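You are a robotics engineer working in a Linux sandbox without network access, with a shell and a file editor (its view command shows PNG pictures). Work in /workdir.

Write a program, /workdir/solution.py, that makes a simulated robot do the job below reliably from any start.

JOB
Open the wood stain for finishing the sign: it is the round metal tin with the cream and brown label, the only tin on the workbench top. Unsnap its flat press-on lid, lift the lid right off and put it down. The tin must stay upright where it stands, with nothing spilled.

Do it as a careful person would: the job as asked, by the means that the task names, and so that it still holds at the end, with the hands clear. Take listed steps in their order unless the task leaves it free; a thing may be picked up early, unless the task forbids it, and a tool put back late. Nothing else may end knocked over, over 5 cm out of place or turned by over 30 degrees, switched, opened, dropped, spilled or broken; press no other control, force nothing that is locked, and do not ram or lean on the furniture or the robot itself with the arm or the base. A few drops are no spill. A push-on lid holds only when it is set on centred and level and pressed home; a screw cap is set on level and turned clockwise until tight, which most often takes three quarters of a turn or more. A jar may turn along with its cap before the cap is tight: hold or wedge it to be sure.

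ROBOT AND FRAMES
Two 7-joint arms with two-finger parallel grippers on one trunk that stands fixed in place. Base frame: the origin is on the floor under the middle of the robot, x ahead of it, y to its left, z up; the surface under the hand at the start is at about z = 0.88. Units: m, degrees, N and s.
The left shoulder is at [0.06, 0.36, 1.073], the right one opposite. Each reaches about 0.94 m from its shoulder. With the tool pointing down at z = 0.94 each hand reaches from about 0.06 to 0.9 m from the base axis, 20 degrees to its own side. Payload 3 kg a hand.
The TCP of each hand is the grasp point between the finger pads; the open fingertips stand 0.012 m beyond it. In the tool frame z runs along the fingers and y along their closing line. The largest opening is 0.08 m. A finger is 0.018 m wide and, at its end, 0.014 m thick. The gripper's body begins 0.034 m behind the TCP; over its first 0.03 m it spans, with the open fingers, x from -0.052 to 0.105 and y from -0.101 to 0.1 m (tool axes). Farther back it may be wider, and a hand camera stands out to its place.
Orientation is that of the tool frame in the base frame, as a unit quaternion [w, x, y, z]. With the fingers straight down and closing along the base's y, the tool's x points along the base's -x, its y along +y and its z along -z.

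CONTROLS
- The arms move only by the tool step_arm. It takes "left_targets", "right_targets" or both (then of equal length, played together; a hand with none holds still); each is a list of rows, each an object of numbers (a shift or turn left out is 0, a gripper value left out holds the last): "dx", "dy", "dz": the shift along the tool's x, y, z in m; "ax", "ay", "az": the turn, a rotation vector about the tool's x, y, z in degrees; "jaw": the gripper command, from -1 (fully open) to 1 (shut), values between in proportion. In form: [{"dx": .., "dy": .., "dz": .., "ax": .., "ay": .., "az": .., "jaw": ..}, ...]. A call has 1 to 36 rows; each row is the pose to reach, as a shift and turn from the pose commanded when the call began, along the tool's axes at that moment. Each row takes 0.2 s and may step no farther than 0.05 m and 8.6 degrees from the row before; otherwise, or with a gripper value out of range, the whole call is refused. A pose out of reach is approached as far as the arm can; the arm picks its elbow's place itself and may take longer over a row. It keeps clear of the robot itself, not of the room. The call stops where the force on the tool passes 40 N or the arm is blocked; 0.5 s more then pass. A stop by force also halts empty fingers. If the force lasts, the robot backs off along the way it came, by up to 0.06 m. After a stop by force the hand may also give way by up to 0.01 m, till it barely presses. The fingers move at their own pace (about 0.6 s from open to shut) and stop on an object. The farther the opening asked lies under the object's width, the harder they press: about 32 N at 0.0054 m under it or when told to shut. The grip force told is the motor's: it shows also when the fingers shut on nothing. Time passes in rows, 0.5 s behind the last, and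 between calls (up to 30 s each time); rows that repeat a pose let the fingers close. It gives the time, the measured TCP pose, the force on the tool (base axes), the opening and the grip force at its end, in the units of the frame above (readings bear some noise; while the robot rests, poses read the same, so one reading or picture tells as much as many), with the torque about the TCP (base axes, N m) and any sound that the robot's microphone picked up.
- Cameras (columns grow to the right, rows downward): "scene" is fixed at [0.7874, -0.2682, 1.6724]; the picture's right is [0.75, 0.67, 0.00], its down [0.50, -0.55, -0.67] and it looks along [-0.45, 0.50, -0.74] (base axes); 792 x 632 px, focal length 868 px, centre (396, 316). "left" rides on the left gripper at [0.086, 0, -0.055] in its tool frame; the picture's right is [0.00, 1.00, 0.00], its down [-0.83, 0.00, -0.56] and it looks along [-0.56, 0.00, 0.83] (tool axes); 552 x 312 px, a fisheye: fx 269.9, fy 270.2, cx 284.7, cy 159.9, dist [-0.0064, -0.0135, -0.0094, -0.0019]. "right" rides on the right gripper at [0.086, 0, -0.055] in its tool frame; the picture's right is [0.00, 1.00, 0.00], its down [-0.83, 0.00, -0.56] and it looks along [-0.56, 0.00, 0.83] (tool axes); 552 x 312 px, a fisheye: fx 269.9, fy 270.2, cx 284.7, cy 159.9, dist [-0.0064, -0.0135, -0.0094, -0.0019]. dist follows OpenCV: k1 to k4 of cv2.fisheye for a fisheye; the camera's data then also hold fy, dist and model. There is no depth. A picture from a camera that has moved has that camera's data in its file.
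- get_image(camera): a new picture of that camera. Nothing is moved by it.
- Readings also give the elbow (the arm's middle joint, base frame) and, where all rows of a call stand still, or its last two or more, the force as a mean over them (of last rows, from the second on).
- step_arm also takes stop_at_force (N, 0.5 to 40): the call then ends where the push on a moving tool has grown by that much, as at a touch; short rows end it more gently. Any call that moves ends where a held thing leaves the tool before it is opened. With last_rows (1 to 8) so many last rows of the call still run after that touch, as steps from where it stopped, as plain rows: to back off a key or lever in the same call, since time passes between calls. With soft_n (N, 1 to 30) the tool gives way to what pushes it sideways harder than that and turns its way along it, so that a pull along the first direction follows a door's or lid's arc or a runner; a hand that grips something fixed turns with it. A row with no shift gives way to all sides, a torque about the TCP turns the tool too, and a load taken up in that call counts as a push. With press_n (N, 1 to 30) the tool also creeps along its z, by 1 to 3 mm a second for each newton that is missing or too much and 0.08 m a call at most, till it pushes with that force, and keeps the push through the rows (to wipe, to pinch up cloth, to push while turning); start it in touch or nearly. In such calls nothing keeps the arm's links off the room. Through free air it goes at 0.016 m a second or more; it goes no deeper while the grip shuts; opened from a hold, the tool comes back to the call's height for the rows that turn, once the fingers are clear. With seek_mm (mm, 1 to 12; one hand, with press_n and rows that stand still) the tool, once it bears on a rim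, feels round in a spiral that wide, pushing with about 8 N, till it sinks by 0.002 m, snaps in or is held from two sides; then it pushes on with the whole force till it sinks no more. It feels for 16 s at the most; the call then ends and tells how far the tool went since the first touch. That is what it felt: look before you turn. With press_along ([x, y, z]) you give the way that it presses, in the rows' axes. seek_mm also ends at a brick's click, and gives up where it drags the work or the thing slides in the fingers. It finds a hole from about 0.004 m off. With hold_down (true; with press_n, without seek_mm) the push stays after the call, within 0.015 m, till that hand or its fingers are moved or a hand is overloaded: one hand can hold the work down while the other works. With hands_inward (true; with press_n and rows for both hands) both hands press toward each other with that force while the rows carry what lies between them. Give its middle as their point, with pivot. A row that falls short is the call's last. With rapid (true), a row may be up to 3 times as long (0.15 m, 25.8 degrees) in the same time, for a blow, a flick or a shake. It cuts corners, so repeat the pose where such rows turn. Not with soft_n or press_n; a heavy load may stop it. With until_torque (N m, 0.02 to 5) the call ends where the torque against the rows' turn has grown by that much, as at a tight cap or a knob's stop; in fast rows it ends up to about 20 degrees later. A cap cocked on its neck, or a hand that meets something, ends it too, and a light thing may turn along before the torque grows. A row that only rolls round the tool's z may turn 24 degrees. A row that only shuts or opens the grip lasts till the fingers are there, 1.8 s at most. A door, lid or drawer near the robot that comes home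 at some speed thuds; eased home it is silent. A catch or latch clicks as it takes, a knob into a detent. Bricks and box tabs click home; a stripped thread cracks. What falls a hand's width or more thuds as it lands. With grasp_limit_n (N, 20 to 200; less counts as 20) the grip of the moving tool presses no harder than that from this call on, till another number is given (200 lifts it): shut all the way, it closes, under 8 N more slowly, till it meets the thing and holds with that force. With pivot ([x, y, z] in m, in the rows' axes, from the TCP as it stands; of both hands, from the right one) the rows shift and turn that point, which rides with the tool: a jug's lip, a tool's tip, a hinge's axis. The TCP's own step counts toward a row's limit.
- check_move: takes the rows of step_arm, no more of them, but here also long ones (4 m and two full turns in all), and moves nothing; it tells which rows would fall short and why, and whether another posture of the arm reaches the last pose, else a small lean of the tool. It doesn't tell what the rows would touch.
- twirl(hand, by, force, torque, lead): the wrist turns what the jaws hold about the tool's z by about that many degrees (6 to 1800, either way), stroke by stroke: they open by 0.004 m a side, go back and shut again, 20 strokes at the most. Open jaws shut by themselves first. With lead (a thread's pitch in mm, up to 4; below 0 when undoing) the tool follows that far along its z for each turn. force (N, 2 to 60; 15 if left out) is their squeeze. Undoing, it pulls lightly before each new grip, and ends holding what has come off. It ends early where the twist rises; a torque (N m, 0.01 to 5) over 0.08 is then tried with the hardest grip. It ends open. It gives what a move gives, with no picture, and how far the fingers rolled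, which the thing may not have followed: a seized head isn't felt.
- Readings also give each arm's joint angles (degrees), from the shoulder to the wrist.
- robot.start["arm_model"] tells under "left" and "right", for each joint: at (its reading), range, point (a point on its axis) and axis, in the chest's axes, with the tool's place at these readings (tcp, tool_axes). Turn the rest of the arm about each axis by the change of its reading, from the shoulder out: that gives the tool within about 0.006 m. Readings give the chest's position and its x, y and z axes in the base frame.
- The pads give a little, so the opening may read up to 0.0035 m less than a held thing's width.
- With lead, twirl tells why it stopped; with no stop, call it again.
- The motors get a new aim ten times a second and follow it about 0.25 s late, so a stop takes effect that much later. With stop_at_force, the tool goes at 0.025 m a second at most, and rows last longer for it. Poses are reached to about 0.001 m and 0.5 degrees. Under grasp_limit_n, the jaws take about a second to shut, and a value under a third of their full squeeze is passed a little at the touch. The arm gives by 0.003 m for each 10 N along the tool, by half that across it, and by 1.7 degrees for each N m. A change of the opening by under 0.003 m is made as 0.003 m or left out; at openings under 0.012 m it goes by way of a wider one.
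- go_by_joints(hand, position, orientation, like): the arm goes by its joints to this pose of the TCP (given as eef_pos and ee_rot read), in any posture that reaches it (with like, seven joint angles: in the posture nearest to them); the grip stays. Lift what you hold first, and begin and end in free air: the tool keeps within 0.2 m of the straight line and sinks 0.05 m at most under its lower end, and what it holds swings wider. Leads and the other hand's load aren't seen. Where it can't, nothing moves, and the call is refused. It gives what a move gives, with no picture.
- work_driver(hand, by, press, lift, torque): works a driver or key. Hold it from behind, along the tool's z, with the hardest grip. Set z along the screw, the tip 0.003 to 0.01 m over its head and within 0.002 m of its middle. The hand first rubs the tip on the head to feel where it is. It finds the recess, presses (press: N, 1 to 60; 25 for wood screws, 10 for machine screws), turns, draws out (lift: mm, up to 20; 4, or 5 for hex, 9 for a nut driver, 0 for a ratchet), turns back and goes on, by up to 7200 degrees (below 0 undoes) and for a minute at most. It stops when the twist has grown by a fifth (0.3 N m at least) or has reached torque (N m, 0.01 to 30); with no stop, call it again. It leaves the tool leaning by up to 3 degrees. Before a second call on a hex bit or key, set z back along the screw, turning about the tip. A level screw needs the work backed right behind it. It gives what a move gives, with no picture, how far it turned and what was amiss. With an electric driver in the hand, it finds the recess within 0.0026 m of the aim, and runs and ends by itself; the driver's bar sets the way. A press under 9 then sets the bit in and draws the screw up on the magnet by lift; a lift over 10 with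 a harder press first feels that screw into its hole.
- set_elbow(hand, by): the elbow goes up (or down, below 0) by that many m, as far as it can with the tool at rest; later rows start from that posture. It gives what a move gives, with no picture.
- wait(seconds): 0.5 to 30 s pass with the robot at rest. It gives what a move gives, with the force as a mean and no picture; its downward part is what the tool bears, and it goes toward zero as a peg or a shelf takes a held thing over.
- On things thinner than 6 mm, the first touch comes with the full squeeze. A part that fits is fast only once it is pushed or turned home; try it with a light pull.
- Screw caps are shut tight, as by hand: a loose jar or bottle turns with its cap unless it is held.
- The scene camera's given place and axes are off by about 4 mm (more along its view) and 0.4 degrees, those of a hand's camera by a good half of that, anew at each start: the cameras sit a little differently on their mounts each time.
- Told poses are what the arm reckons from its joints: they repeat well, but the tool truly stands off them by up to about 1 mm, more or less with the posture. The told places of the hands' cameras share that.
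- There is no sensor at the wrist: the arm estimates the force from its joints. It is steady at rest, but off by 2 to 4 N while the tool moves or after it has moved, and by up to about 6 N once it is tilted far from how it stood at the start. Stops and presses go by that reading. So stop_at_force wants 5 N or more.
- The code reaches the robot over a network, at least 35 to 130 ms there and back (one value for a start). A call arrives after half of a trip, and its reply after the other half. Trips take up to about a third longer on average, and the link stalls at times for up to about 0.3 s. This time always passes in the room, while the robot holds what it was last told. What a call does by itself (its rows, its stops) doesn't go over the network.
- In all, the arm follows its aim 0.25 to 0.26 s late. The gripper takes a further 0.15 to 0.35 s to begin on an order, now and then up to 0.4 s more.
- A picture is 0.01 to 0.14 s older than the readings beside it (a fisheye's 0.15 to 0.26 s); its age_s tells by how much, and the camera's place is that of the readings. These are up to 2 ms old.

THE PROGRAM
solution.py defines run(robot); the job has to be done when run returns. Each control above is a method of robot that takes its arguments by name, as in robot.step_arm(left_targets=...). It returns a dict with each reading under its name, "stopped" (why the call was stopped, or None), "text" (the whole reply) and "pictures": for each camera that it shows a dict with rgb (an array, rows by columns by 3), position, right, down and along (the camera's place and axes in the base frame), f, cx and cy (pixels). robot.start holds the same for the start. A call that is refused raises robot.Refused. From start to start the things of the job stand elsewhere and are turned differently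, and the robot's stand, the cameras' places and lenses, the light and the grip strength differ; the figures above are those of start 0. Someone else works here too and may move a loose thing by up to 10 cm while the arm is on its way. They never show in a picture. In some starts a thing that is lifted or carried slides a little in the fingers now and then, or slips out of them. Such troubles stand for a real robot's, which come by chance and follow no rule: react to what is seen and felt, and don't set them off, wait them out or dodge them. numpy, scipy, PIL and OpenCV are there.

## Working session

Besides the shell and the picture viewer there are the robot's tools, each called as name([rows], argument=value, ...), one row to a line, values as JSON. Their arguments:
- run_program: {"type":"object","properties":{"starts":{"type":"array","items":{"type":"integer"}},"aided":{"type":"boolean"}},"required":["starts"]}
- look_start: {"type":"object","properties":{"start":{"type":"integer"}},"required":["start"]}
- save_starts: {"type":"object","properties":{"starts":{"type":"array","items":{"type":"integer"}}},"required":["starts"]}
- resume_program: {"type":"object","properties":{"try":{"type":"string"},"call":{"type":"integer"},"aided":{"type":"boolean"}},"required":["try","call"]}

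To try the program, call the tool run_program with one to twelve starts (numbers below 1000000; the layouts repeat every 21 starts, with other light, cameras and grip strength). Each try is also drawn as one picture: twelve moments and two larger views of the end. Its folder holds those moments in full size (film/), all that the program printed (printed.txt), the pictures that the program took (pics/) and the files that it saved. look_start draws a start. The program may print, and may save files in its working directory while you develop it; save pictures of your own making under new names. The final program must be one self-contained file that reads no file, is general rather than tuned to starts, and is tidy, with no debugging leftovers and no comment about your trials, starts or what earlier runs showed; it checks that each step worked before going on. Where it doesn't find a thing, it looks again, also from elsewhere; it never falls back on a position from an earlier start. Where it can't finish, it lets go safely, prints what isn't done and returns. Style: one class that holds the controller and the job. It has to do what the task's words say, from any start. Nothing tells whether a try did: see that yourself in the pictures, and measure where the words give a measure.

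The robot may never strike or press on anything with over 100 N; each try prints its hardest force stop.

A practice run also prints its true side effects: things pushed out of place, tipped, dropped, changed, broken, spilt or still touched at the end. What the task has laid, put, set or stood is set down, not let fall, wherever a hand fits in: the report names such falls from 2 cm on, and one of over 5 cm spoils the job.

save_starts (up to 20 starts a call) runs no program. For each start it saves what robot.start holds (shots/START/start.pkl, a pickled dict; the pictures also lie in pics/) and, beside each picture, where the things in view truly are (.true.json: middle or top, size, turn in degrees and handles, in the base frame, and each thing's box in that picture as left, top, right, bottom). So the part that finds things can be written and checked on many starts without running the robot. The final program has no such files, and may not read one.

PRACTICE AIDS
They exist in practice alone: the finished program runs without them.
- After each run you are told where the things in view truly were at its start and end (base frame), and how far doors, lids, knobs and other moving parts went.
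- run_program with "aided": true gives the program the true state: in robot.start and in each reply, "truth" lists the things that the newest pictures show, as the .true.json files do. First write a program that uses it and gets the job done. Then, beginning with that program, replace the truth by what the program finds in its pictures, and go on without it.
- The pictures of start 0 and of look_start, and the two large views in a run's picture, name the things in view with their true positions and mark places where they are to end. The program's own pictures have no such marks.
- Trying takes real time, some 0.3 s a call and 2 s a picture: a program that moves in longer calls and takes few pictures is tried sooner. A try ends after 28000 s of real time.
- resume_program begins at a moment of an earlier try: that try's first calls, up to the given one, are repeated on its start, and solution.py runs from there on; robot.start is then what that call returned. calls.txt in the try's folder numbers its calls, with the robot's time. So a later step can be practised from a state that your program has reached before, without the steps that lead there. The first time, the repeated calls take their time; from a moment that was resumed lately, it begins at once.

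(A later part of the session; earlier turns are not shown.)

```bash
cd /workdir; mkdir -p my; cat > my/crop.py <<'E'
import json,pickle,numpy as np,cv2
tiles=[]
for i in range(20):
    t=json.load(open(f'shots/{i}/pics/000_scene.true.json'))['things']
    s=pickle.load(open(f'shots/{i}/start.pkl','rb'))
    o=[o for o in t if o['name']=='wood stain tin'][0]
    print(i,o['centre'],o.get('box'))
    if 'box' not in o: continue
    b=o['box']; cx,cy=(b[0]+b[2])//2,(b[1]+b[3])//2
    im=cv2.copyMakeBorder(s['pictures']['scene']['rgb'],200,200,200,200,0)
    c=im[cy+200-110:cy+200+110,cx+200-90:cx+200+90]
    c=cv2.resize(c,None,fx=2,fy=2,interpolation=cv2.INTER_CUBIC)
    cv2.putText(c,str(i),(5,25),0,0.8,(255,0,0),2)
    tiles.append(c)
while len(tiles)%5: tiles.append(np.zeros_like(tiles[0]))
rows=[np.hstack(tiles[k:k+5]) for k in range(0,len(tiles),5)]
cv2.imwrite('my/a.png',np.vstack(rows[:2])[...,::-1]);cv2.imwrite('my/b.png',np.vstack(rows[2:])[...,::-1])
E
python3 my/crop.py
```

```text
0 [0.541, 0.048, 0.938] [363, 436, 485, 601]
1 [0.527, -0.036, 0.938] [361, 337, 478, 501]
2 [0.527, 0.08, 0.938] [416, 388, 536, 550]
3 [0.65, -0.057, 0.938] [274, 385, 362, 500]
4 [0.599, -0.029, 0.938] [288, 389, 409, 552]
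5 [0.626, 0.063, 0.938] [376, 413, 507, 596]
6 [0.554, 0.023, 0.938] [422, 394, 551, 563]
7 [0.65, -0.083, 0.938] [481, 377, 612, 541]
8 [0.6, 0.007, 0.938] [259, 387, 382, 547]
9 [0.586, 0.084, 0.938] [213, 370, 339, 529]
10 [0.601, -0.077, 0.938] [436, 445, 575, 632]
11 [0.645, 0.016, 0.938] [342, 409, 463, 571]
12 [0.609, -0.032, 0.938] [325, 393, 445, 559]
13 [0.595, -0.003, 0.938] [212, 369, 336, 531]
14 [0.643, 0.032, 0.938] [376, 416, 499, 577]
15 [0.606, 0.077, 0.938] [387, 442, 510, 617]
16 [0.649, 0.106, 0.938] [426, 403, 549, 568]
17 [0.866, 0.011, 0.938] [548, 430, 680, 581]
18 [0.583, -0.041, 0.938] [264, 381, 390, 553]
19 [0.581, 0.07, 0.938] [261, 408, 380, 568]
```

View /workdir/my/a.png

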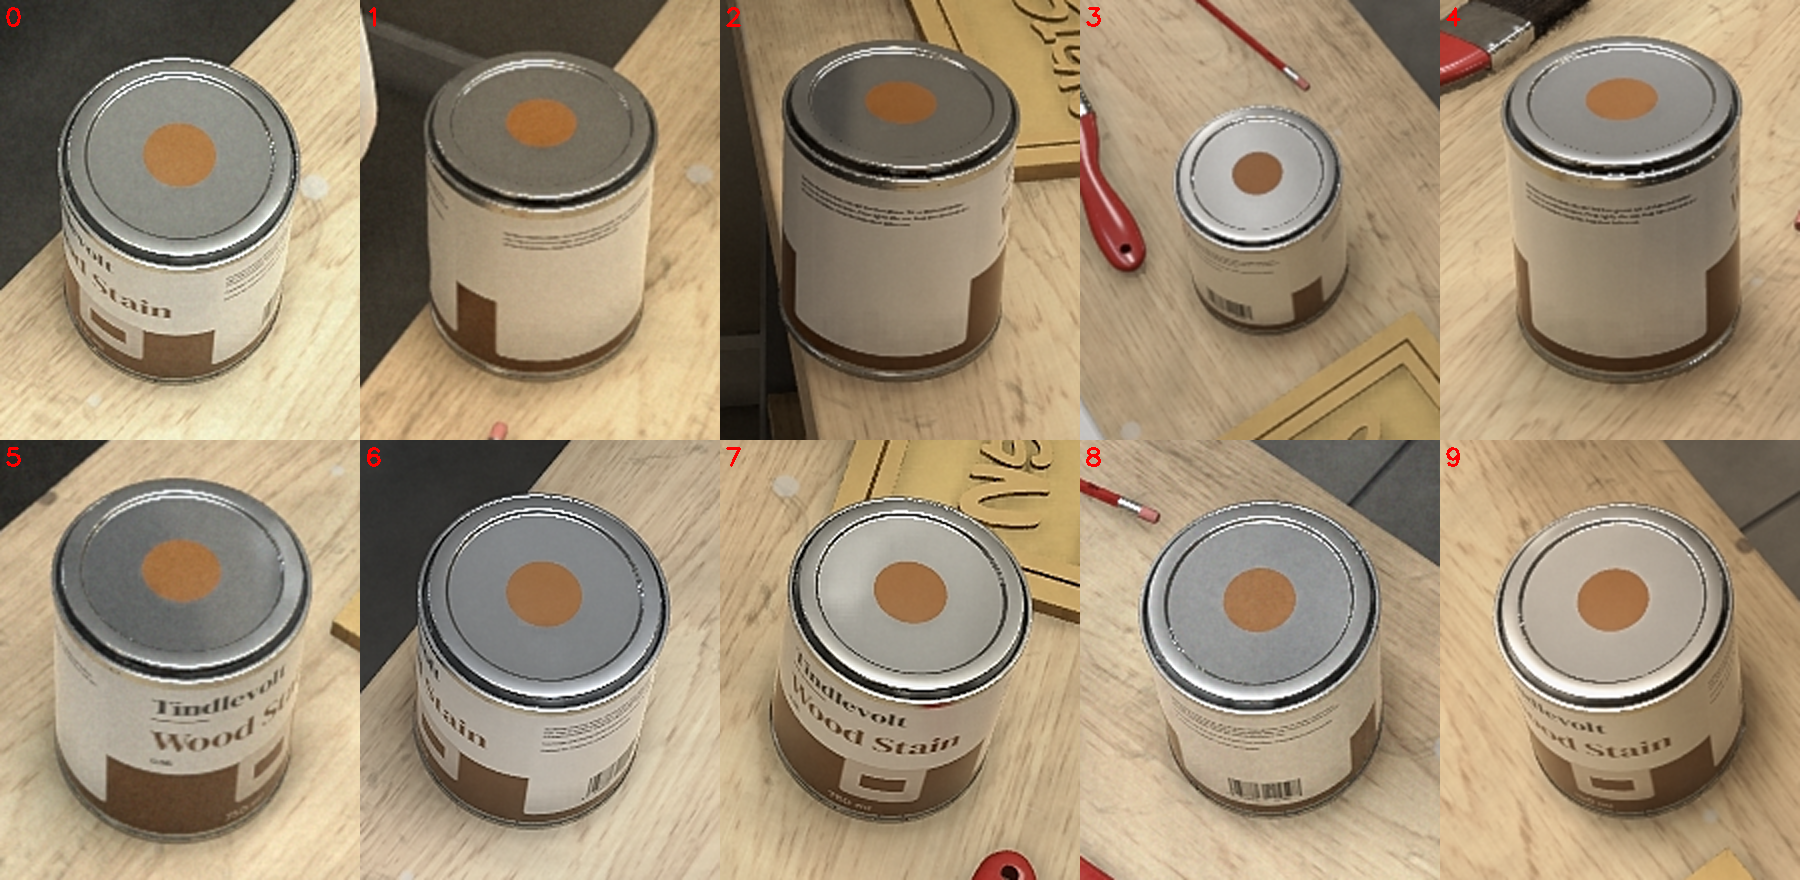

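View /workdir/my/b.png

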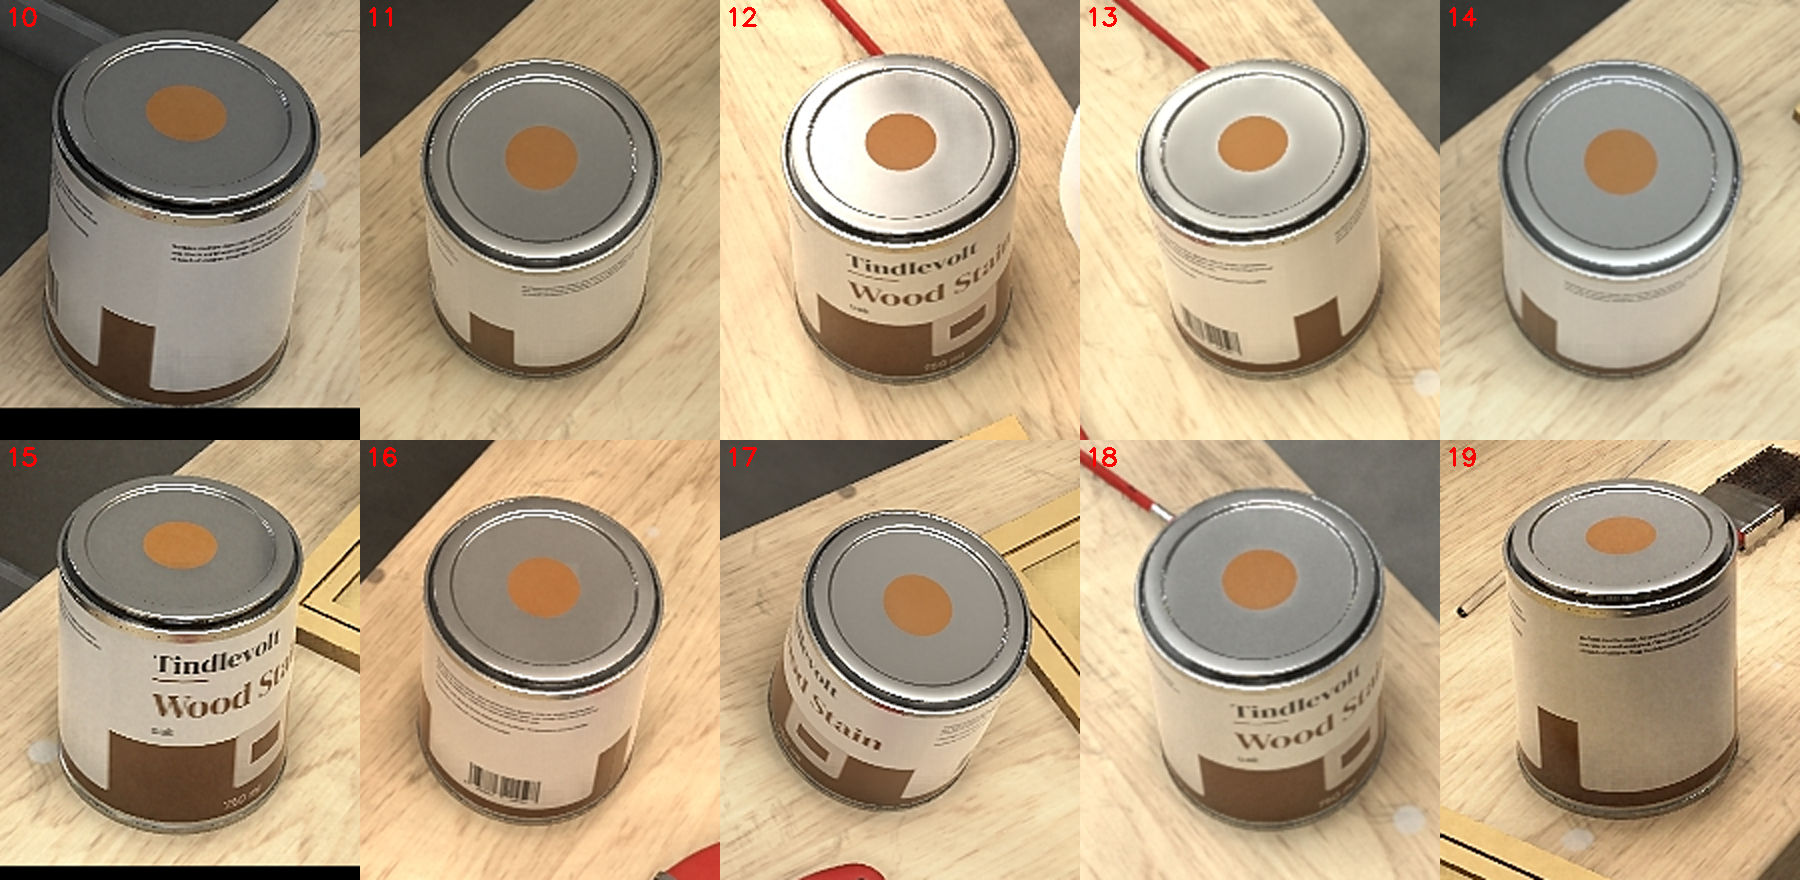

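```bash
cd /workdir; cat > my/crop2.py <<'E'
import json,pickle,numpy as np,cv2
tiles=[]
for i in [2,4,5,15]:
    t=json.load(open(f'shots/{i}/pics/000_scene.true.json'))['things']
    s=pickle.load(open(f'shots/{i}/start.pkl','rb'))
    o=[o for o in t if o['name']=='wood stain tin'][0]
    b=o['box']; cx,cy=(b[0]+b[2])//2,b[1]+50
    im=cv2.copyMakeBorder(s['pictures']['scene']['rgb'],200,200,200,200,0)
    c=im[cy+200-55:cy+200+55,cx+200-75:cx+200+75]
    c=cv2.resize(c,None,fx=6,fy=6,interpolation=cv2.INTER_CUBIC)
    tiles.append(c)
cv2.imwrite('my/a.png',np.vstack([np.hstack(tiles[:2]),np.hstack(tiles[2:])])[...,::-1])
E
python3 my/crop2.py
python3 -c "
import json,pickle
allo={}
for i in range(20):
    for c in ['scene','left','right']:
        for o in json.load(open(f'shots/{i}/pics/000_{c}.true.json'))['things']: allo[o['name']]=o
for k,o in allo.items(): print({a:b for a,b in o.items() if a!='box'})
"
```

```text
{'name': 'wood stain tin', 'centre': [0.581, 0.07, 0.938], 'size': [0.106, 0.106, 0.117], 'yaw': 0.0, 'tilt': 0, 'foot_top_z': [0.88, 0.997]}
{'name': 'lid', 'centre': [0.581, 0.07, 0.999], 'size': [0.105, 0.105, 0.004], 'yaw': 0.0, 'tilt': 0, 'foot_top_z': [0.998, 1.001]}
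{'name': 'pencil', 'centre': [0.57, -0.15, 0.884], 'size': [0.172, 0.008, 0.008], 'yaw': -78.0, 'tilt': 0, 'foot_top_z': [0.88, 0.888]}
{'name': 'index card', 'centre': [0.63, -0.39, 0.881], 'size': [0.127, 0.076, 0.002], 'yaw': -86.0, 'tilt': 0, 'foot_top_z': [0.88, 0.882]}
{'name': 'double-sided sign', 'centre': [0.614, 0.272, 0.886], 'size': [0.221, 0.192, 0.012], 'yaw': -88.0, 'tilt': 0, 'foot_top_z': [0.88, 0.892]}
{'name': 'rubber stamp', 'centre': [0.77, -0.49, 0.919], 'size': [0.062, 0.032, 0.078], 'yaw': -90.0, 'tilt': 0, 'foot_top_z': [0.88, 0.958], 'handles': [[0.77, -0.49, 0.941]]}
{'name': 'paint brush', 'centre': [0.651, -0.09, 0.888], 'size': [0.22, 0.051, 0.017], 'yaw': -95.0, 'tilt': 0, 'foot_top_z': [0.88, 0.897], 'handles': [[0.657, -0.026, 0.888]]}
{'name': 'steel parts dish', 'centre': [0.439, -0.495, 0.901], 'size': [0.15, 0.146, 0.042], 'yaw': -45.0, 'tilt': 0, 'foot_top_z': [0.88, 0.922]}
{'name': 'stirring rod', 'centre': [0.731, -0.09, 0.883], 'size': [0.25, 0.007, 0.007], 'yaw': -85.0, 'tilt': 0, 'foot_top_z': [0.88, 0.887]}
{'name': 'vice jaw', 'centre': [0.485, 0.67, 0.95], 'moves': 'slides', 'axis': [-1.0, 0.0, 0.0], 'now': -0.0, 'shut_open': [0.0, 0.08]}
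{'name': 'vice screw bar', 'centre': [0.41, 0.57, 0.926], 'handles': [[0.408, 0.57, 0.926]], 'moves': 'turns', 'axis': [-1.0, 0.0, 0.0], 'pivot': [0.426, 0.57, 0.926], 'now': -0.0, 'shut_open': [0.0, 200.0]}
{'name': 'right workbench drawer', 'centre': [0.663, -0.28, 0.759], 'handles': [[0.542, -0.159, 0.778]], 'moves': 'slides', 'axis': [-0.71, 0.71, 0.0], 'now': 0.0, 'shut_open': [0.0, 0.385]}
{'name': 'glue bottle', 'centre': [0.98, 0.12, 0.967], 'size': [0.066, 0.042, 0.175], 'yaw': -90.0, 'tilt': 0, 'foot_top_z': [0.88, 1.055]}
{'name': 'funnel', 'centre': [0.98, -0.37, 0.942], 'size': [0.135, 0.115, 0.125], 'yaw': 0.0, 'tilt': 0, 'foot_top_z': [0.88, 1.005]}
{'name': 'left workbench drawer', 'centre': [0.667, 0.279, 0.759], 'handles': [[0.496, 0.279, 0.778]], 'moves': 'slides', 'axis': [-1.0, 0.0, 0.0], 'now': 0.0, 'shut_open': [0.0, 0.385]}
{'name': 'oil can', 'centre': [0.98, 0.33, 0.973], 'size': [0.186, 0.078, 0.186], 'yaw': -80.0, 'tilt': 0, 'foot_top_z': [0.88, 1.066], 'handles': [[0.996, 0.24, 0.94]]}
{'name': 'paper cup', 'centre': [0.95, -0.136, 0.936], 'size': [0.09, 0.088, 0.112], 'yaw': 0.0, 'tilt': 0, 'foot_top_z': [0.88, 0.992]}
```

View /workdir/my/a.png

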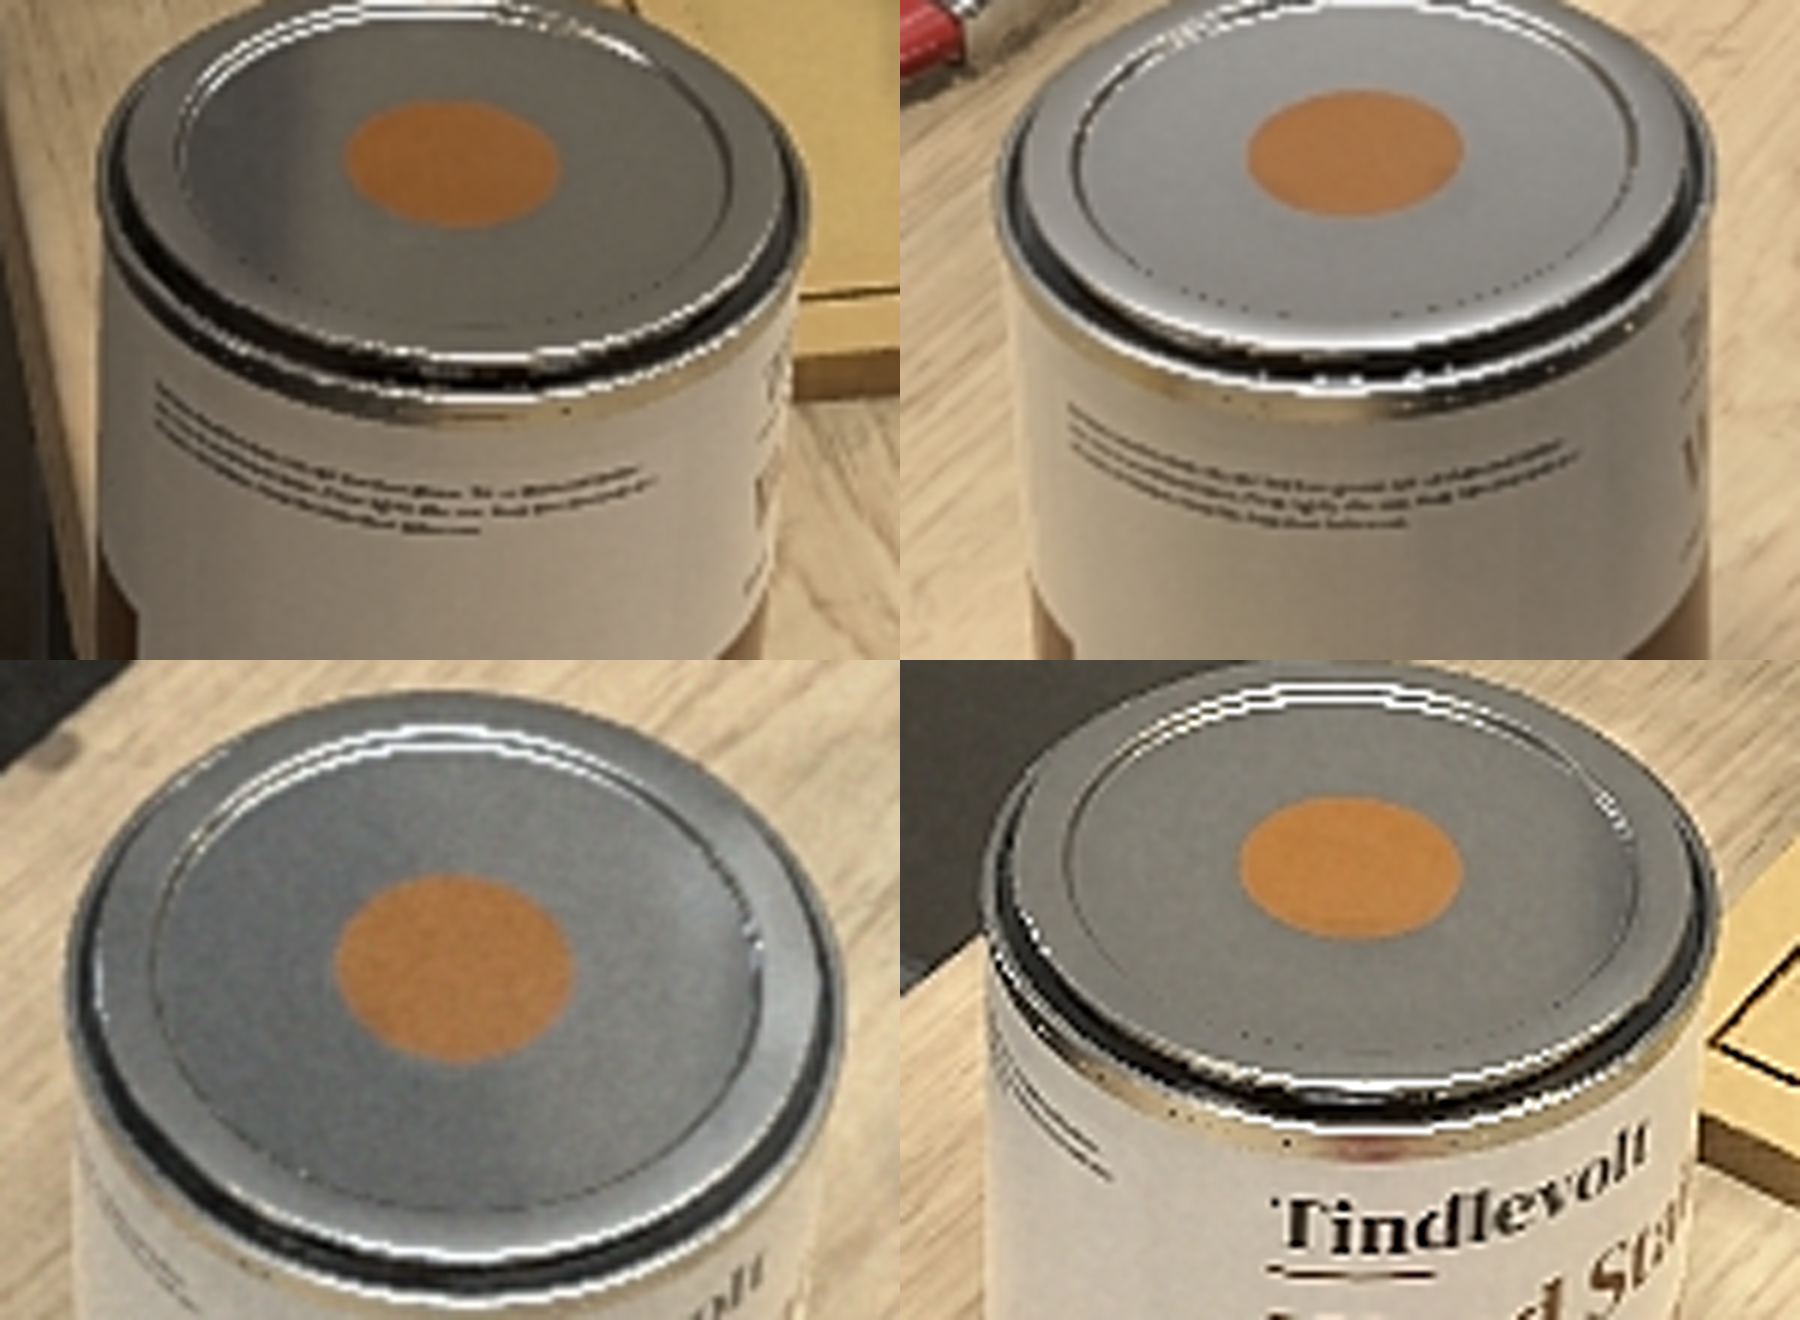

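```bash
cd /workdir; cat > my/sheet.py <<'E'
import json,pickle,numpy as np,cv2,sys
rows=[]
for i in map(int,sys.argv[1:]):
    s=pickle.load(open(f'shots/{i}/start.pkl','rb'))
    p=s['pictures']
    w=np.vstack([p['left']['rgb'],np.zeros((8,552,3),np.uint8),p['right']['rgb']])
    r=np.hstack([p['scene']['rgb'],w]).copy()
    cv2.putText(r,str(i),(5,35),0,1.2,(255,0,0),2)
    rows.append(r)
cv2.imwrite('my/a.png',np.vstack(rows)[...,::-1])
E
python3 my/sheet.py 17 19 4
python3 -c "
import json,pickle
for i in range(15,20):
    d={}
    for c in ['scene','left','right']:
        t=json.load(open(f'shots/{i}/pics/000_{c}.true.json'))['things']
        for o in t: d[o['name']]=o
    s=pickle.load(open(f'shots/{i}/start.pkl','rb'))
    print(i,s['left_eef_pos'],s['right_eef_pos'],s['left_ee_rot'], s['pictures']['scene']['position'])
    for k,o in d.items(): print('   ',k,o['centre'],o.get('yaw'))
"
```

```text
15 [0.4928, 0.2746, 1.2198] [0.6486, -0.1913, 1.2053] [0.0, 0.0, 1.0, 0.0] [ 0.94   -0.4237  1.4808]
    wood stain tin [0.606, 0.077, 0.938] 72.0
    lid [0.606, 0.077, 0.999] 72.0
    pencil [0.57, -0.25, 0.884] -78.0
    paint brush [0.72, -0.076, 0.888] -95.0
    stirring rod [0.8, -0.076, 0.883] -85.0
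    double-sided sign [0.683, 0.286, 0.886] -88.0
    vice jaw [0.485, 0.57, 0.95] None
    paper cup [0.95, -0.136, 0.936] 0.0
    vice screw bar [0.41, 0.57, 0.926] None
    rubber stamp [0.77, -0.49, 0.919] -90.0
    index card [0.63, -0.49, 0.881] -86.0
16 [0.5755, 0.3534, 1.2184] [0.6195, -0.1702, 1.1794] [0.001, -0.001, 1.0, 0.0] [ 0.8641 -0.3016  1.6383]
    wood stain tin [0.649, 0.106, 0.938] -99.0
    pencil [0.62, -0.15, 0.884] -78.0
    lid [0.649, 0.106, 0.999] -99.0
    index card [0.68, -0.39, 0.881] -86.0
    double-sided sign [0.733, 0.449, 0.886] -88.0
    rubber stamp [0.82, -0.39, 0.919] -90.0
    paint brush [0.77, 0.087, 0.888] -95.0
    vice jaw [0.535, 0.67, 0.95] None
    vice screw bar [0.46, 0.67, 0.926] None
17 [0.5144, 0.2159, 1.1447] [0.494, -0.2442, 1.1722] [0.0, 0.0, 1.0, 0.0] [ 0.7966 -0.4331  1.7387]
    wood stain tin [0.866, 0.011, 0.938] -45.0
    index card [0.559, -0.332, 0.881] -131.0
    rubber stamp [0.658, -0.431, 0.919] -135.0
    pencil [0.686, -0.12, 0.884] -123.0
    steel parts dish [0.439, -0.495, 0.901] -45.0
    paint brush [0.803, -0.152, 0.888] -140.0
    lid [0.866, 0.011, 0.999] -45.0
    right workbench drawer [0.663, -0.28, 0.759] None
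18 [0.4934, 0.2171, 1.1416] [0.5409, -0.2586, 1.1781] [-0.001, -0.002, 1.0, 0.001] [0.8099 0.3508 1.5995]
    wood stain tin [0.583, -0.041, 0.938] 179.0
    lid [0.583, -0.041, 0.999] 179.0
    pencil [0.57, -0.25, 0.884] -78.0
    double-sided sign [0.683, 0.258, 0.886] -88.0
    paint brush [0.72, -0.104, 0.888] -95.0
    index card [0.63, -0.49, 0.881] -86.0
    vice jaw [0.485, 0.57, 0.95] None
    stirring rod [0.8, -0.104, 0.883] -85.0
    vice screw bar [0.41, 0.57, 0.926] None
    rubber stamp [0.77, -0.49, 0.919] -90.0
    left workbench drawer [0.667, 0.279, 0.759] None
19 [0.5196, 0.2995, 1.1729] [0.5151, -0.1437, 1.2318] [-0.001, 0.001, 1.0, 0.001] [0.1626 0.6183 1.428 ]
    wood stain tin [0.581, 0.07, 0.938] 0.0
    lid [0.581, 0.07, 0.999] 0.0
    double-sided sign [0.614, 0.272, 0.886] -88.0
    pencil [0.57, -0.15, 0.884] -78.0
    paint brush [0.651, -0.09, 0.888] -95.0
    stirring rod [0.731, -0.09, 0.883] -85.0
    vice jaw [0.485, 0.67, 0.95] None
    index card [0.63, -0.39, 0.881] -86.0
```

View /workdir/my/a.png

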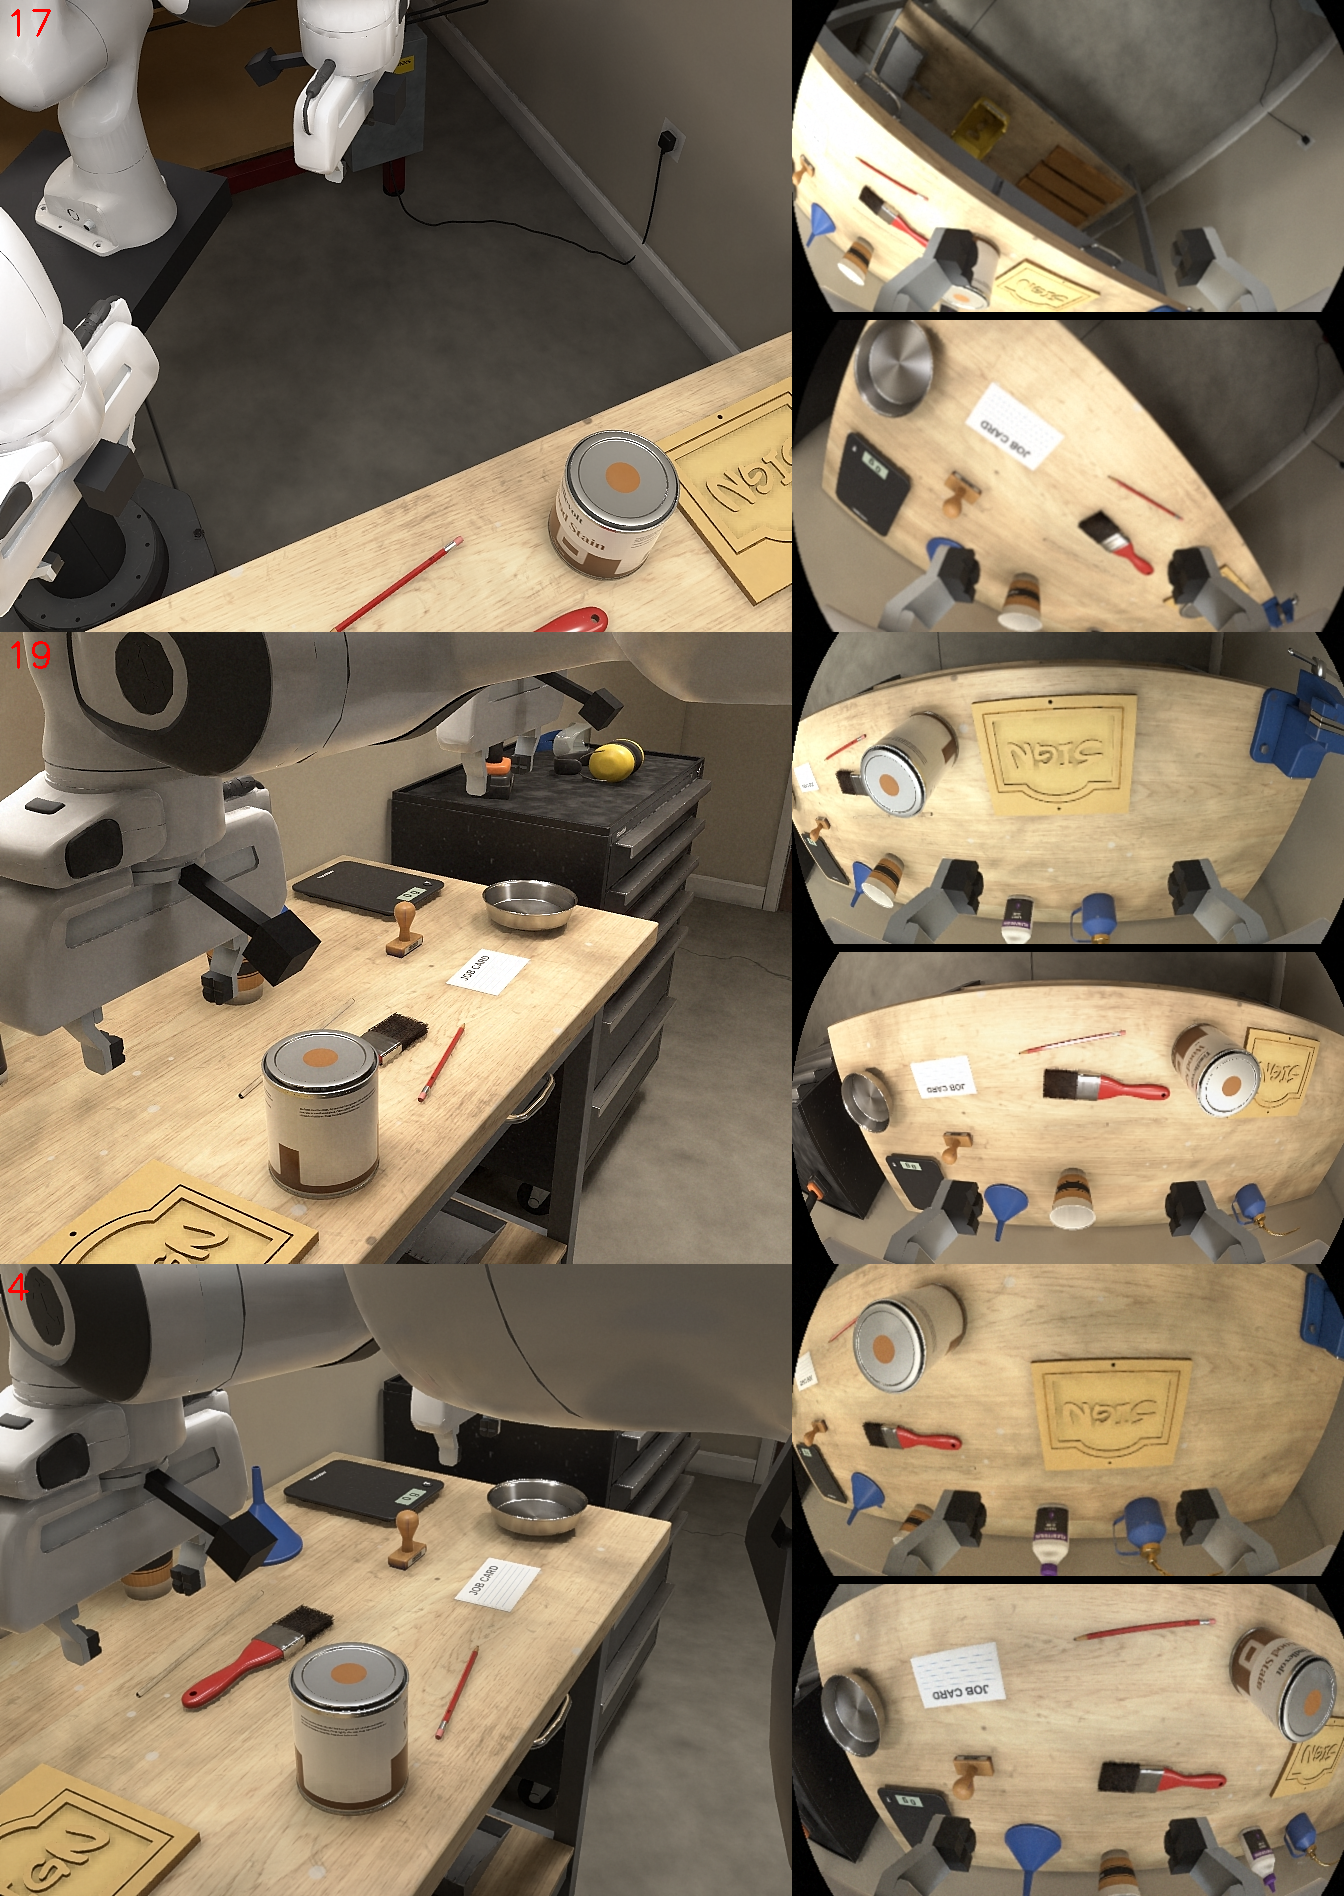

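save_starts(starts=[20,21,22,23,24,25,26,27,28,29,30,31,32,33,34,35,36,37,38,39])

```text
shots/20: start.pkl, pics/000_scene.true.json, pics/000_right.true.json, pics/000_left.true.json
shots/21: start.pkl, pics/000_scene.true.json, pics/000_right.true.json, pics/000_left.true.json
shots/22: start.pkl, pics/000_scene.true.json, pics/000_right.true.json, pics/000_left.true.json
shots/23: start.pkl, pics/000_scene.true.json, pics/000_right.true.json, pics/000_left.true.json
shots/24: start.pkl, pics/000_scene.true.json, pics/000_right.true.json, pics/000_left.true.json
shots/25: start.pkl, pics/000_scene.true.json, pics/000_right.true.json, pics/000_left.true.json
shots/26: start.pkl, pics/000_scene.true.json, pics/000_right.true.json, pics/000_left.true.json
shots/27: start.pkl, pics/000_scene.true.json, pics/000_right.true.json, pics/000_left.true.json
shots/28: start.pkl, pics/000_scene.true.json, pics/000_right.true.json, pics/000_left.true.json
shots/29: start.pkl, pics/000_scene.true.json, pics/000_right.true.json, pics/000_left.true.json
shots/30: start.pkl, pics/000_scene.true.json, pics/000_right.true.json, pics/000_left.true.json
shots/31: start.pkl, pics/000_scene.true.json, pics/000_right.true.json, pics/000_left.true.json
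shots/32: start.pkl, pics/000_scene.true.json, pics/000_right.true.json, pics/000_left.true.json
shots/33: start.pkl, pics/000_scene.true.json, pics/000_right.true.json, pics/000_left.true.json
shots/34: start.pkl, pics/000_scene.true.json, pics/000_right.true.json, pics/000_left.true.json
shots/35: start.pkl, pics/000_scene.true.json, pics/000_right.true.json, pics/000_left.true.json
shots/36: start.pkl, pics/000_scene.true.json, pics/000_right.true.json, pics/000_left.true.json
shots/37: start.pkl, pics/000_scene.true.json, pics/000_right.true.json, pics/000_left.true.json
shots/38: start.pkl, pics/000_scene.true.json, pics/000_right.true.json, pics/000_left.true.json
shots/39: start.pkl, pics/000_scene.true.json, pics/000_right.true.json, pics/000_left.true.json
```

```bash
cd /workdir; python3 -c "
import json,pickle
for i in range(40):
    d={}
    for c in ['scene','left','right']:
        t=json.load(open(f'shots/{i}/pics/000_{c}.true.json'))['things']
        for o in t: d[o['name']]=o
    s=pickle.load(open(f'shots/{i}/start.pkl','rb'))
    g=lambda n:(d[n]['centre'][:2],d[n].get('yaw')) if n in d else None
    print(i,g('wood stain tin'),d['wood stain tin']['size'],'pencil',g('pencil'),'sign',g('double-sided sign'),'brush',g('paint brush'),s['pictures']['scene']['position'],s['pictures']['left']['f'])
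"
```

```text
0 ([0.541, 0.048], -9.0) [0.106, 0.106, 0.117] pencil ([0.57, -0.15], -78.0) sign ([0.683, 0.401], -88.0) brush ([0.72, 0.039], -95.0) [ 0.7874 -0.2682  1.6724] 269.9
1 ([0.527, -0.036], 175.0) [0.106, 0.106, 0.117] pencil ([0.57, -0.2], -78.0) sign ([0.683, 0.315], -88.0) brush ([0.72, -0.047], -95.0) [ 0.8056 -0.5647  1.5438] 269.9
2 ([0.527, 0.08], 99.0) [0.106, 0.106, 0.117] pencil ([0.57, -0.2], -78.0) sign ([0.683, 0.277], -88.0) brush ([0.72, -0.085], -95.0) [ 0.3867 -0.5459  1.4599] 269.9
3 ([0.65, -0.057], 0.0) [0.106, 0.106, 0.117] pencil ([0.57, -0.25], -78.0) sign ([0.683, 0.145], -88.0) brush ([0.72, -0.217], -95.0) [0.893  0.4897 1.9447] 269.9
4 ([0.599, -0.029], -36.0) [0.106, 0.106, 0.117] pencil ([0.57, -0.2], -78.0) sign ([0.761, 0.222], -88.0) brush ([0.798, -0.14], -95.0) [0.2421 0.4995 1.4501] 269.9
5 ([0.626, 0.063], 75.0) [0.106, 0.106, 0.117] pencil ([0.57, -0.15], -78.0) sign ([0.738, 0.272], -88.0) brush ([0.775, -0.09], -95.0) [ 0.9022 -0.3077  1.5593] 269.9
6 ([0.554, 0.023], -38.0) [0.106, 0.106, 0.117] pencil ([0.57, -0.2], -78.0) sign ([0.683, 0.289], -88.0) brush ([0.72, -0.073], -95.0) [ 0.7302 -0.3346  1.6478] 269.9
7 ([0.65, -0.083], 0.0) [0.106, 0.106, 0.117] pencil ([0.57, -0.25], -78.0) sign ([0.683, 0.119], -88.0) brush ([0.72, -0.243], -95.0) [ 0.6873 -0.5228  1.6611] 269.9
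8 ([0.6, 0.007], 8.0) [0.106, 0.106, 0.117] pencil ([0.57, -0.2], -78.0) sign ([0.683, 0.301], -88.0) brush ([0.72, -0.061], -95.0) [0.8567 0.2857 1.6807] 269.9
9 ([0.586, 0.084], 123.0) [0.106, 0.106, 0.117] pencil ([0.57, -0.25], -78.0) sign ([0.683, 0.285], -88.0) brush ([0.72, -0.077], -95.0) [0.7388 0.4661 1.6921] 269.9
10 ([0.601, -0.077], -168.0) [0.106, 0.106, 0.117] pencil ([0.62, -0.25], -78.0) sign None brush ([0.77, -0.018], -95.0) [ 0.8577 -0.5519  1.494 ] 269.9
11 ([0.645, 0.016], -163.0) [0.106, 0.106, 0.117] pencil ([0.62, -0.2], -78.0) sign ([0.825, 0.222], -88.0) brush ([0.862, -0.14], -95.0) [ 0.8915 -0.2776  1.6808] 269.9
12 ([0.609, -0.032], 178.0) [0.106, 0.106, 0.117] pencil ([0.57, -0.2], -78.0) sign ([0.683, 0.171], -88.0) brush ([0.72, -0.191], -95.0) [0.7891 0.4083 1.6299] 269.9
13 ([0.595, -0.003], -4.0) [0.106, 0.106, 0.117] pencil ([0.57, -0.2], -78.0) sign ([0.683, 0.313], -88.0) brush ([0.72, -0.049], -95.0) [0.7807 0.4669 1.638 ] 269.9
14 ([0.643, 0.032], -175.0) [0.106, 0.106, 0.117] pencil ([0.62, -0.2], -78.0) sign ([0.733, 0.276], -88.0) brush ([0.77, -0.086], -95.0) [ 0.8881 -0.2257  1.6868] 269.9
15 ([0.606, 0.077], 72.0) [0.106, 0.106, 0.117] pencil ([0.57, -0.25], -78.0) sign ([0.683, 0.286], -88.0) brush ([0.72, -0.076], -95.0) [ 0.94   -0.4237  1.4808] 269.9
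16 ([0.649, 0.106], -99.0) [0.106, 0.106, 0.117] pencil ([0.62, -0.15], -78.0) sign ([0.733, 0.449], -88.0) brush ([0.77, 0.087], -95.0) [ 0.8641 -0.3016  1.6383] 269.9
17 ([0.866, 0.011], -45.0) [0.106, 0.106, 0.117] pencil ([0.686, -0.12], -123.0) sign None brush ([0.803, -0.152], -140.0) [ 0.7966 -0.4331  1.7387] 269.9
18 ([0.583, -0.041], 179.0) [0.106, 0.106, 0.117] pencil ([0.57, -0.25], -78.0) sign ([0.683, 0.258], -88.0) brush ([0.72, -0.104], -95.0) [0.8099 0.3508 1.5995] 269.9
19 ([0.581, 0.07], 0.0) [0.106, 0.106, 0.117] pencil ([0.57, -0.15], -78.0) sign ([0.614, 0.272], -88.0) brush ([0.651, -0.09], -95.0) [0.1626 0.6183 1.428 ] 269.9
20 ([0.578, 0.02], 0.0) [0.106, 0.106, 0.117] pencil ([0.57, -0.2], -78.0) sign ([0.611, 0.222], -88.0) brush ([0.648, -0.14], -95.0) [ 0.8327 -0.257   1.6275] 269.9
21 ([0.541, 0.048], -9.0) [0.106, 0.106, 0.117] pencil ([0.57, -0.15], -78.0) sign ([0.683, 0.401], -88.0) brush ([0.72, 0.039], -95.0) [0.4918 0.6661 1.4874] 269.9
22 ([0.527, -0.036], 175.0) [0.106, 0.106, 0.117] pencil ([0.57, -0.2], -78.0) sign ([0.683, 0.315], -88.0) brush ([0.72, -0.047], -95.0) [ 0.7597 -0.3628  1.6818] 269.9
23 ([0.527, 0.08], 99.0) [0.106, 0.106, 0.117] pencil ([0.57, -0.2], -78.0) sign ([0.683, 0.277], -88.0) brush ([0.72, -0.085], -95.0) [0.7593 0.4361 1.6396] 269.9
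24 ([0.65, -0.057], 0.0) [0.106, 0.106, 0.117] pencil ([0.57, -0.25], -78.0) sign ([0.683, 0.145], -88.0) brush ([0.72, -0.217], -95.0) [ 0.7865 -0.5832  1.5885] 269.9
25 ([0.599, -0.029], -36.0) [0.106, 0.106, 0.117] pencil ([0.57, -0.2], -78.0) sign ([0.761, 0.222], -88.0) brush ([0.798, -0.14], -95.0) [ 0.7565 -0.565   1.4622] 269.9
26 ([0.626, 0.063], 75.0) [0.106, 0.106, 0.117] pencil ([0.57, -0.15], -78.0) sign ([0.738, 0.272], -88.0) brush ([0.775, -0.09], -95.0) [ 0.7104 -0.5016  1.4692] 269.9
27 ([0.554, 0.023], -38.0) [0.106, 0.106, 0.117] pencil ([0.57, -0.2], -78.0) sign ([0.683, 0.289], -88.0) brush ([0.72, -0.073], -95.0) [ 0.8294 -0.3254  1.5946] 269.9
28 ([0.65, -0.083], 0.0) [0.106, 0.106, 0.117] pencil ([0.57, -0.25], -78.0) sign ([0.683, 0.119], -88.0) brush ([0.72, -0.243], -95.0) [ 0.7891 -0.489   1.5747] 269.9
29 ([0.6, 0.007], 8.0) [0.106, 0.106, 0.117] pencil ([0.57, -0.2], -78.0) sign ([0.683, 0.301], -88.0) brush ([0.72, -0.061], -95.0) [ 0.155  -0.3448  1.6249] 269.9
30 ([0.586, 0.084], 123.0) [0.106, 0.106, 0.117] pencil ([0.57, -0.25], -78.0) sign ([0.683, 0.285], -88.0) brush ([0.72, -0.077], -95.0) [0.8643 0.6867 1.8916] 269.9
31 ([0.601, -0.077], -168.0) [0.106, 0.106, 0.117] pencil ([0.62, -0.25], -78.0) sign ([0.733, 0.344], -88.0) brush ([0.77, -0.018], -95.0) [ 0.732  -0.4384  1.6289] 269.9
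32 ([0.645, 0.016], -163.0) [0.106, 0.106, 0.117] pencil ([0.62, -0.2], -78.0) sign ([0.825, 0.222], -88.0) brush ([0.862, -0.14], -95.0) [ 0.8564 -0.3979  1.6207] 269.9
33 ([0.609, -0.032], 178.0) [0.106, 0.106, 0.117] pencil ([0.57, -0.2], -78.0) sign ([0.683, 0.171], -88.0) brush ([0.72, -0.191], -95.0) [0.3399 0.5792 1.5408] 269.9
34 ([0.595, -0.003], -4.0) [0.106, 0.106, 0.117] pencil ([0.57, -0.2], -78.0) sign ([0.683, 0.313], -88.0) brush ([0.72, -0.049], -95.0) [0.7734 0.3199 1.6283] 269.9
35 ([0.643, 0.032], -175.0) [0.106, 0.106, 0.117] pencil ([0.62, -0.2], -78.0) sign ([0.733, 0.276], -88.0) brush ([0.77, -0.086], -95.0) [ 0.8678 -0.4505  1.5087] 269.9
36 ([0.606, 0.077], 72.0) [0.106, 0.106, 0.117] pencil ([0.57, -0.25], -78.0) sign ([0.683, 0.286], -88.0) brush ([0.72, -0.076], -95.0) [ 0.397  -0.5778  1.4735] 269.9
37 ([0.649, 0.106], -99.0) [0.106, 0.106, 0.117] pencil ([0.62, -0.15], -78.0) sign ([0.733, 0.449], -88.0) brush ([0.77, 0.087], -95.0) [ 0.9809 -0.3155  1.4659] 269.9
38 ([0.866, 0.011], -45.0) [0.106, 0.106, 0.117] pencil ([0.686, -0.12], -123.0) sign None brush ([0.803, -0.152], -140.0) [ 0.8478 -0.5252  1.6166] 269.9
39 ([0.583, -0.041], 179.0) [0.106, 0.106, 0.117] pencil ([0.57, -0.25], -78.0) sign ([0.683, 0.258], -88.0) brush ([0.72, -0.104], -95.0) [ 0.3191 -0.6793  1.4863] 269.9
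```

```bash
cd /workdir; cat > my/lib.py <<'E'
import numpy as np, cv2, json
from scipy.spatial.transform import Rotation as Rot
np.set_printoptions(precision=4, suppress=True, linewidth=200)
def q2R(q): return Rot.from_quat([q[1],q[2],q[3],q[0]]).as_matrix()
def R2q(R):
    q=Rot.from_matrix(R).as_quat(); return [float(q[3]),float(q[0]),float(q[1]),float(q[2])]
def unit(v): v=np.array(v,float); return v/np.linalg.norm(v)
def frame(z,x):
    z=unit(z); x=np.array(x,float); x=unit(x-z*(x@z)); return np.column_stack([x,np.cross(z,x),z])
class Dev:
    def __init__(s,robot):
        s.r=robot; s.last=dict(robot.start); s.cmd={}; s.truth={}
        s.sync('left'); s.sync('right'); s.note(robot.start)
    def note(s,o):
        for k,v in o.items():
            s.last[k]=v
        t=o.get('truth')
        if t:
            if isinstance(t,dict): t=t.get('things',t)
            for a in t: s.truth[a['name']]=a
    def pose(s,h): return np.array(s.last[h+'_eef_pos'],float), q2R(s.last[h+'_ee_rot'])
    def sync(s,h): s.cmd[h]=s.pose(h)
    def rows(s,h,path,jaw=None):
        p0,R0=s.cmd[h]; out=[]
        for i,(p,R) in enumerate(path):
            d=R0.T@(p-p0); a=Rot.from_matrix(R0.T@R).as_rotvec(degrees=True)
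            row=dict(dx=d[0],dy=d[1],dz=d[2],ax=a[0],ay=a[1],az=a[2])
            j=jaw[i] if isinstance(jaw,(list,np.ndarray)) else jaw
            if j is not None: row['jaw']=j
            out.append({k:float(v) for k,v in row.items()})
        return out
    def move(s,left=None,right=None,jaw=None,step=0.04,turn=7.5,n=None,hold=0,say=None,**kw):
        goals={h:g for h,g in (('left',left),('right',right)) if g is not None}
        N=1
        for h,(p,R) in goals.items():
            p0,R0=s.cmd[h]
            N=max(N,int(np.ceil(np.linalg.norm(p-p0)/step)),int(np.ceil(np.degrees(Rot.from_matrix(R0.T@R).magnitude())/turn)))
        if n: N=max(N,n)
        paths={}
        for h,(p,R) in goals.items():
            p0,R0=s.cmd[h]; rv=Rot.from_matrix(R0.T@R).as_rotvec()
            paths[h]=[(p0+(np.array(p)-p0)*t,R0@Rot.from_rotvec(rv*t).as_matrix()) for t in list(np.arange(1,N+1)/N)+[1.0]*hold]
        for k in range(0,N+hold,36):
            args={h+'_targets':s.rows(h,paths[h][k:k+36],jaw.get(h) if isinstance(jaw,dict) else jaw) for h in goals}
            o=s.r.step_arm(**args,**kw); s.note(o)
            for h in goals:
                if o['stopped'] or 'press_n' in kw or 'soft_n' in kw: s.sync(h)
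                else: s.cmd[h]=paths[h][k:k+36][-1]
            if o['stopped']: print('STOP',o['stopped']); break
        if say: s.show(say)
        return o
    def show(s,tag,full=False):
        L=s.last
        print(f"[{tag}] t={L['time']}",' | '.join(f"{h[0]} p={np.array(L[h+'_eef_pos'])} F={np.array(L[h+'_ft_force'])} g={L[h+'_finger_gap']} gf={L[h+'_grip_force']}" for h in ('left','right')))
        extra=[l for l in L['text'].split('\n') if not l.startswith(('time','left_','right_','chest'))]
        if extra: print('     ',extra)
        if full: print(L['text'])
    def pic(s,c):
        o=s.r.get_image(camera=c); s.note(o); return o['pictures'][c]
    def tr(s):
        for n in ('wood stain tin','lid'):
            a=s.truth.get(n)
            if a: print('    truth',n,a['centre'],'yaw',a['yaw'],'tilt',a['tilt'],a['foot_top_z'])
E
cat > my/e1.py <<'E'
def run(robot):
    d=Dev(robot); d.tr()
    c=np.array(d.truth['lid']['centre'])
    def hand(h,pitch,dist,z):
        s=1 if h=='left' else -1
        a=np.radians(pitch)
        zt=np.array([0,-s*np.cos(a),-np.sin(a)])
        return np.array([c[0],c[1]+s*dist,z]), frame(zt,[0,0,1])
    # roll so that camera is on top
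    for h in ('left','right'):
        p,R=hand(h,20,0.15,1.15)
        p0,R0=d.cmd[h]
        rows=d.rows(h,[(p,R)])
        o=robot.check_move(**{h+'_targets':rows}); print(h,o['text'])
    d.move(left=hand('left',20,0.15,1.15),right=hand('right',20,0.15,1.15),say='a'); d.show('a',True)
    d.move(left=hand('left',20,0.09,1.02),right=hand('right',20,0.09,1.02),say='b'); d.show('b',True)
    for k in ('scene','left','right'): d.pic(k)
    d.move(left=hand('left',20,0.03,1.04),right=hand('right',20,0.03,1.04),jaw=0.0,say='c')
    for k in ('scene','left','right'): d.pic(k)
    d.tr()
E
cat my/lib.py my/e1.py > solution.py
```

```text
(no output)
```

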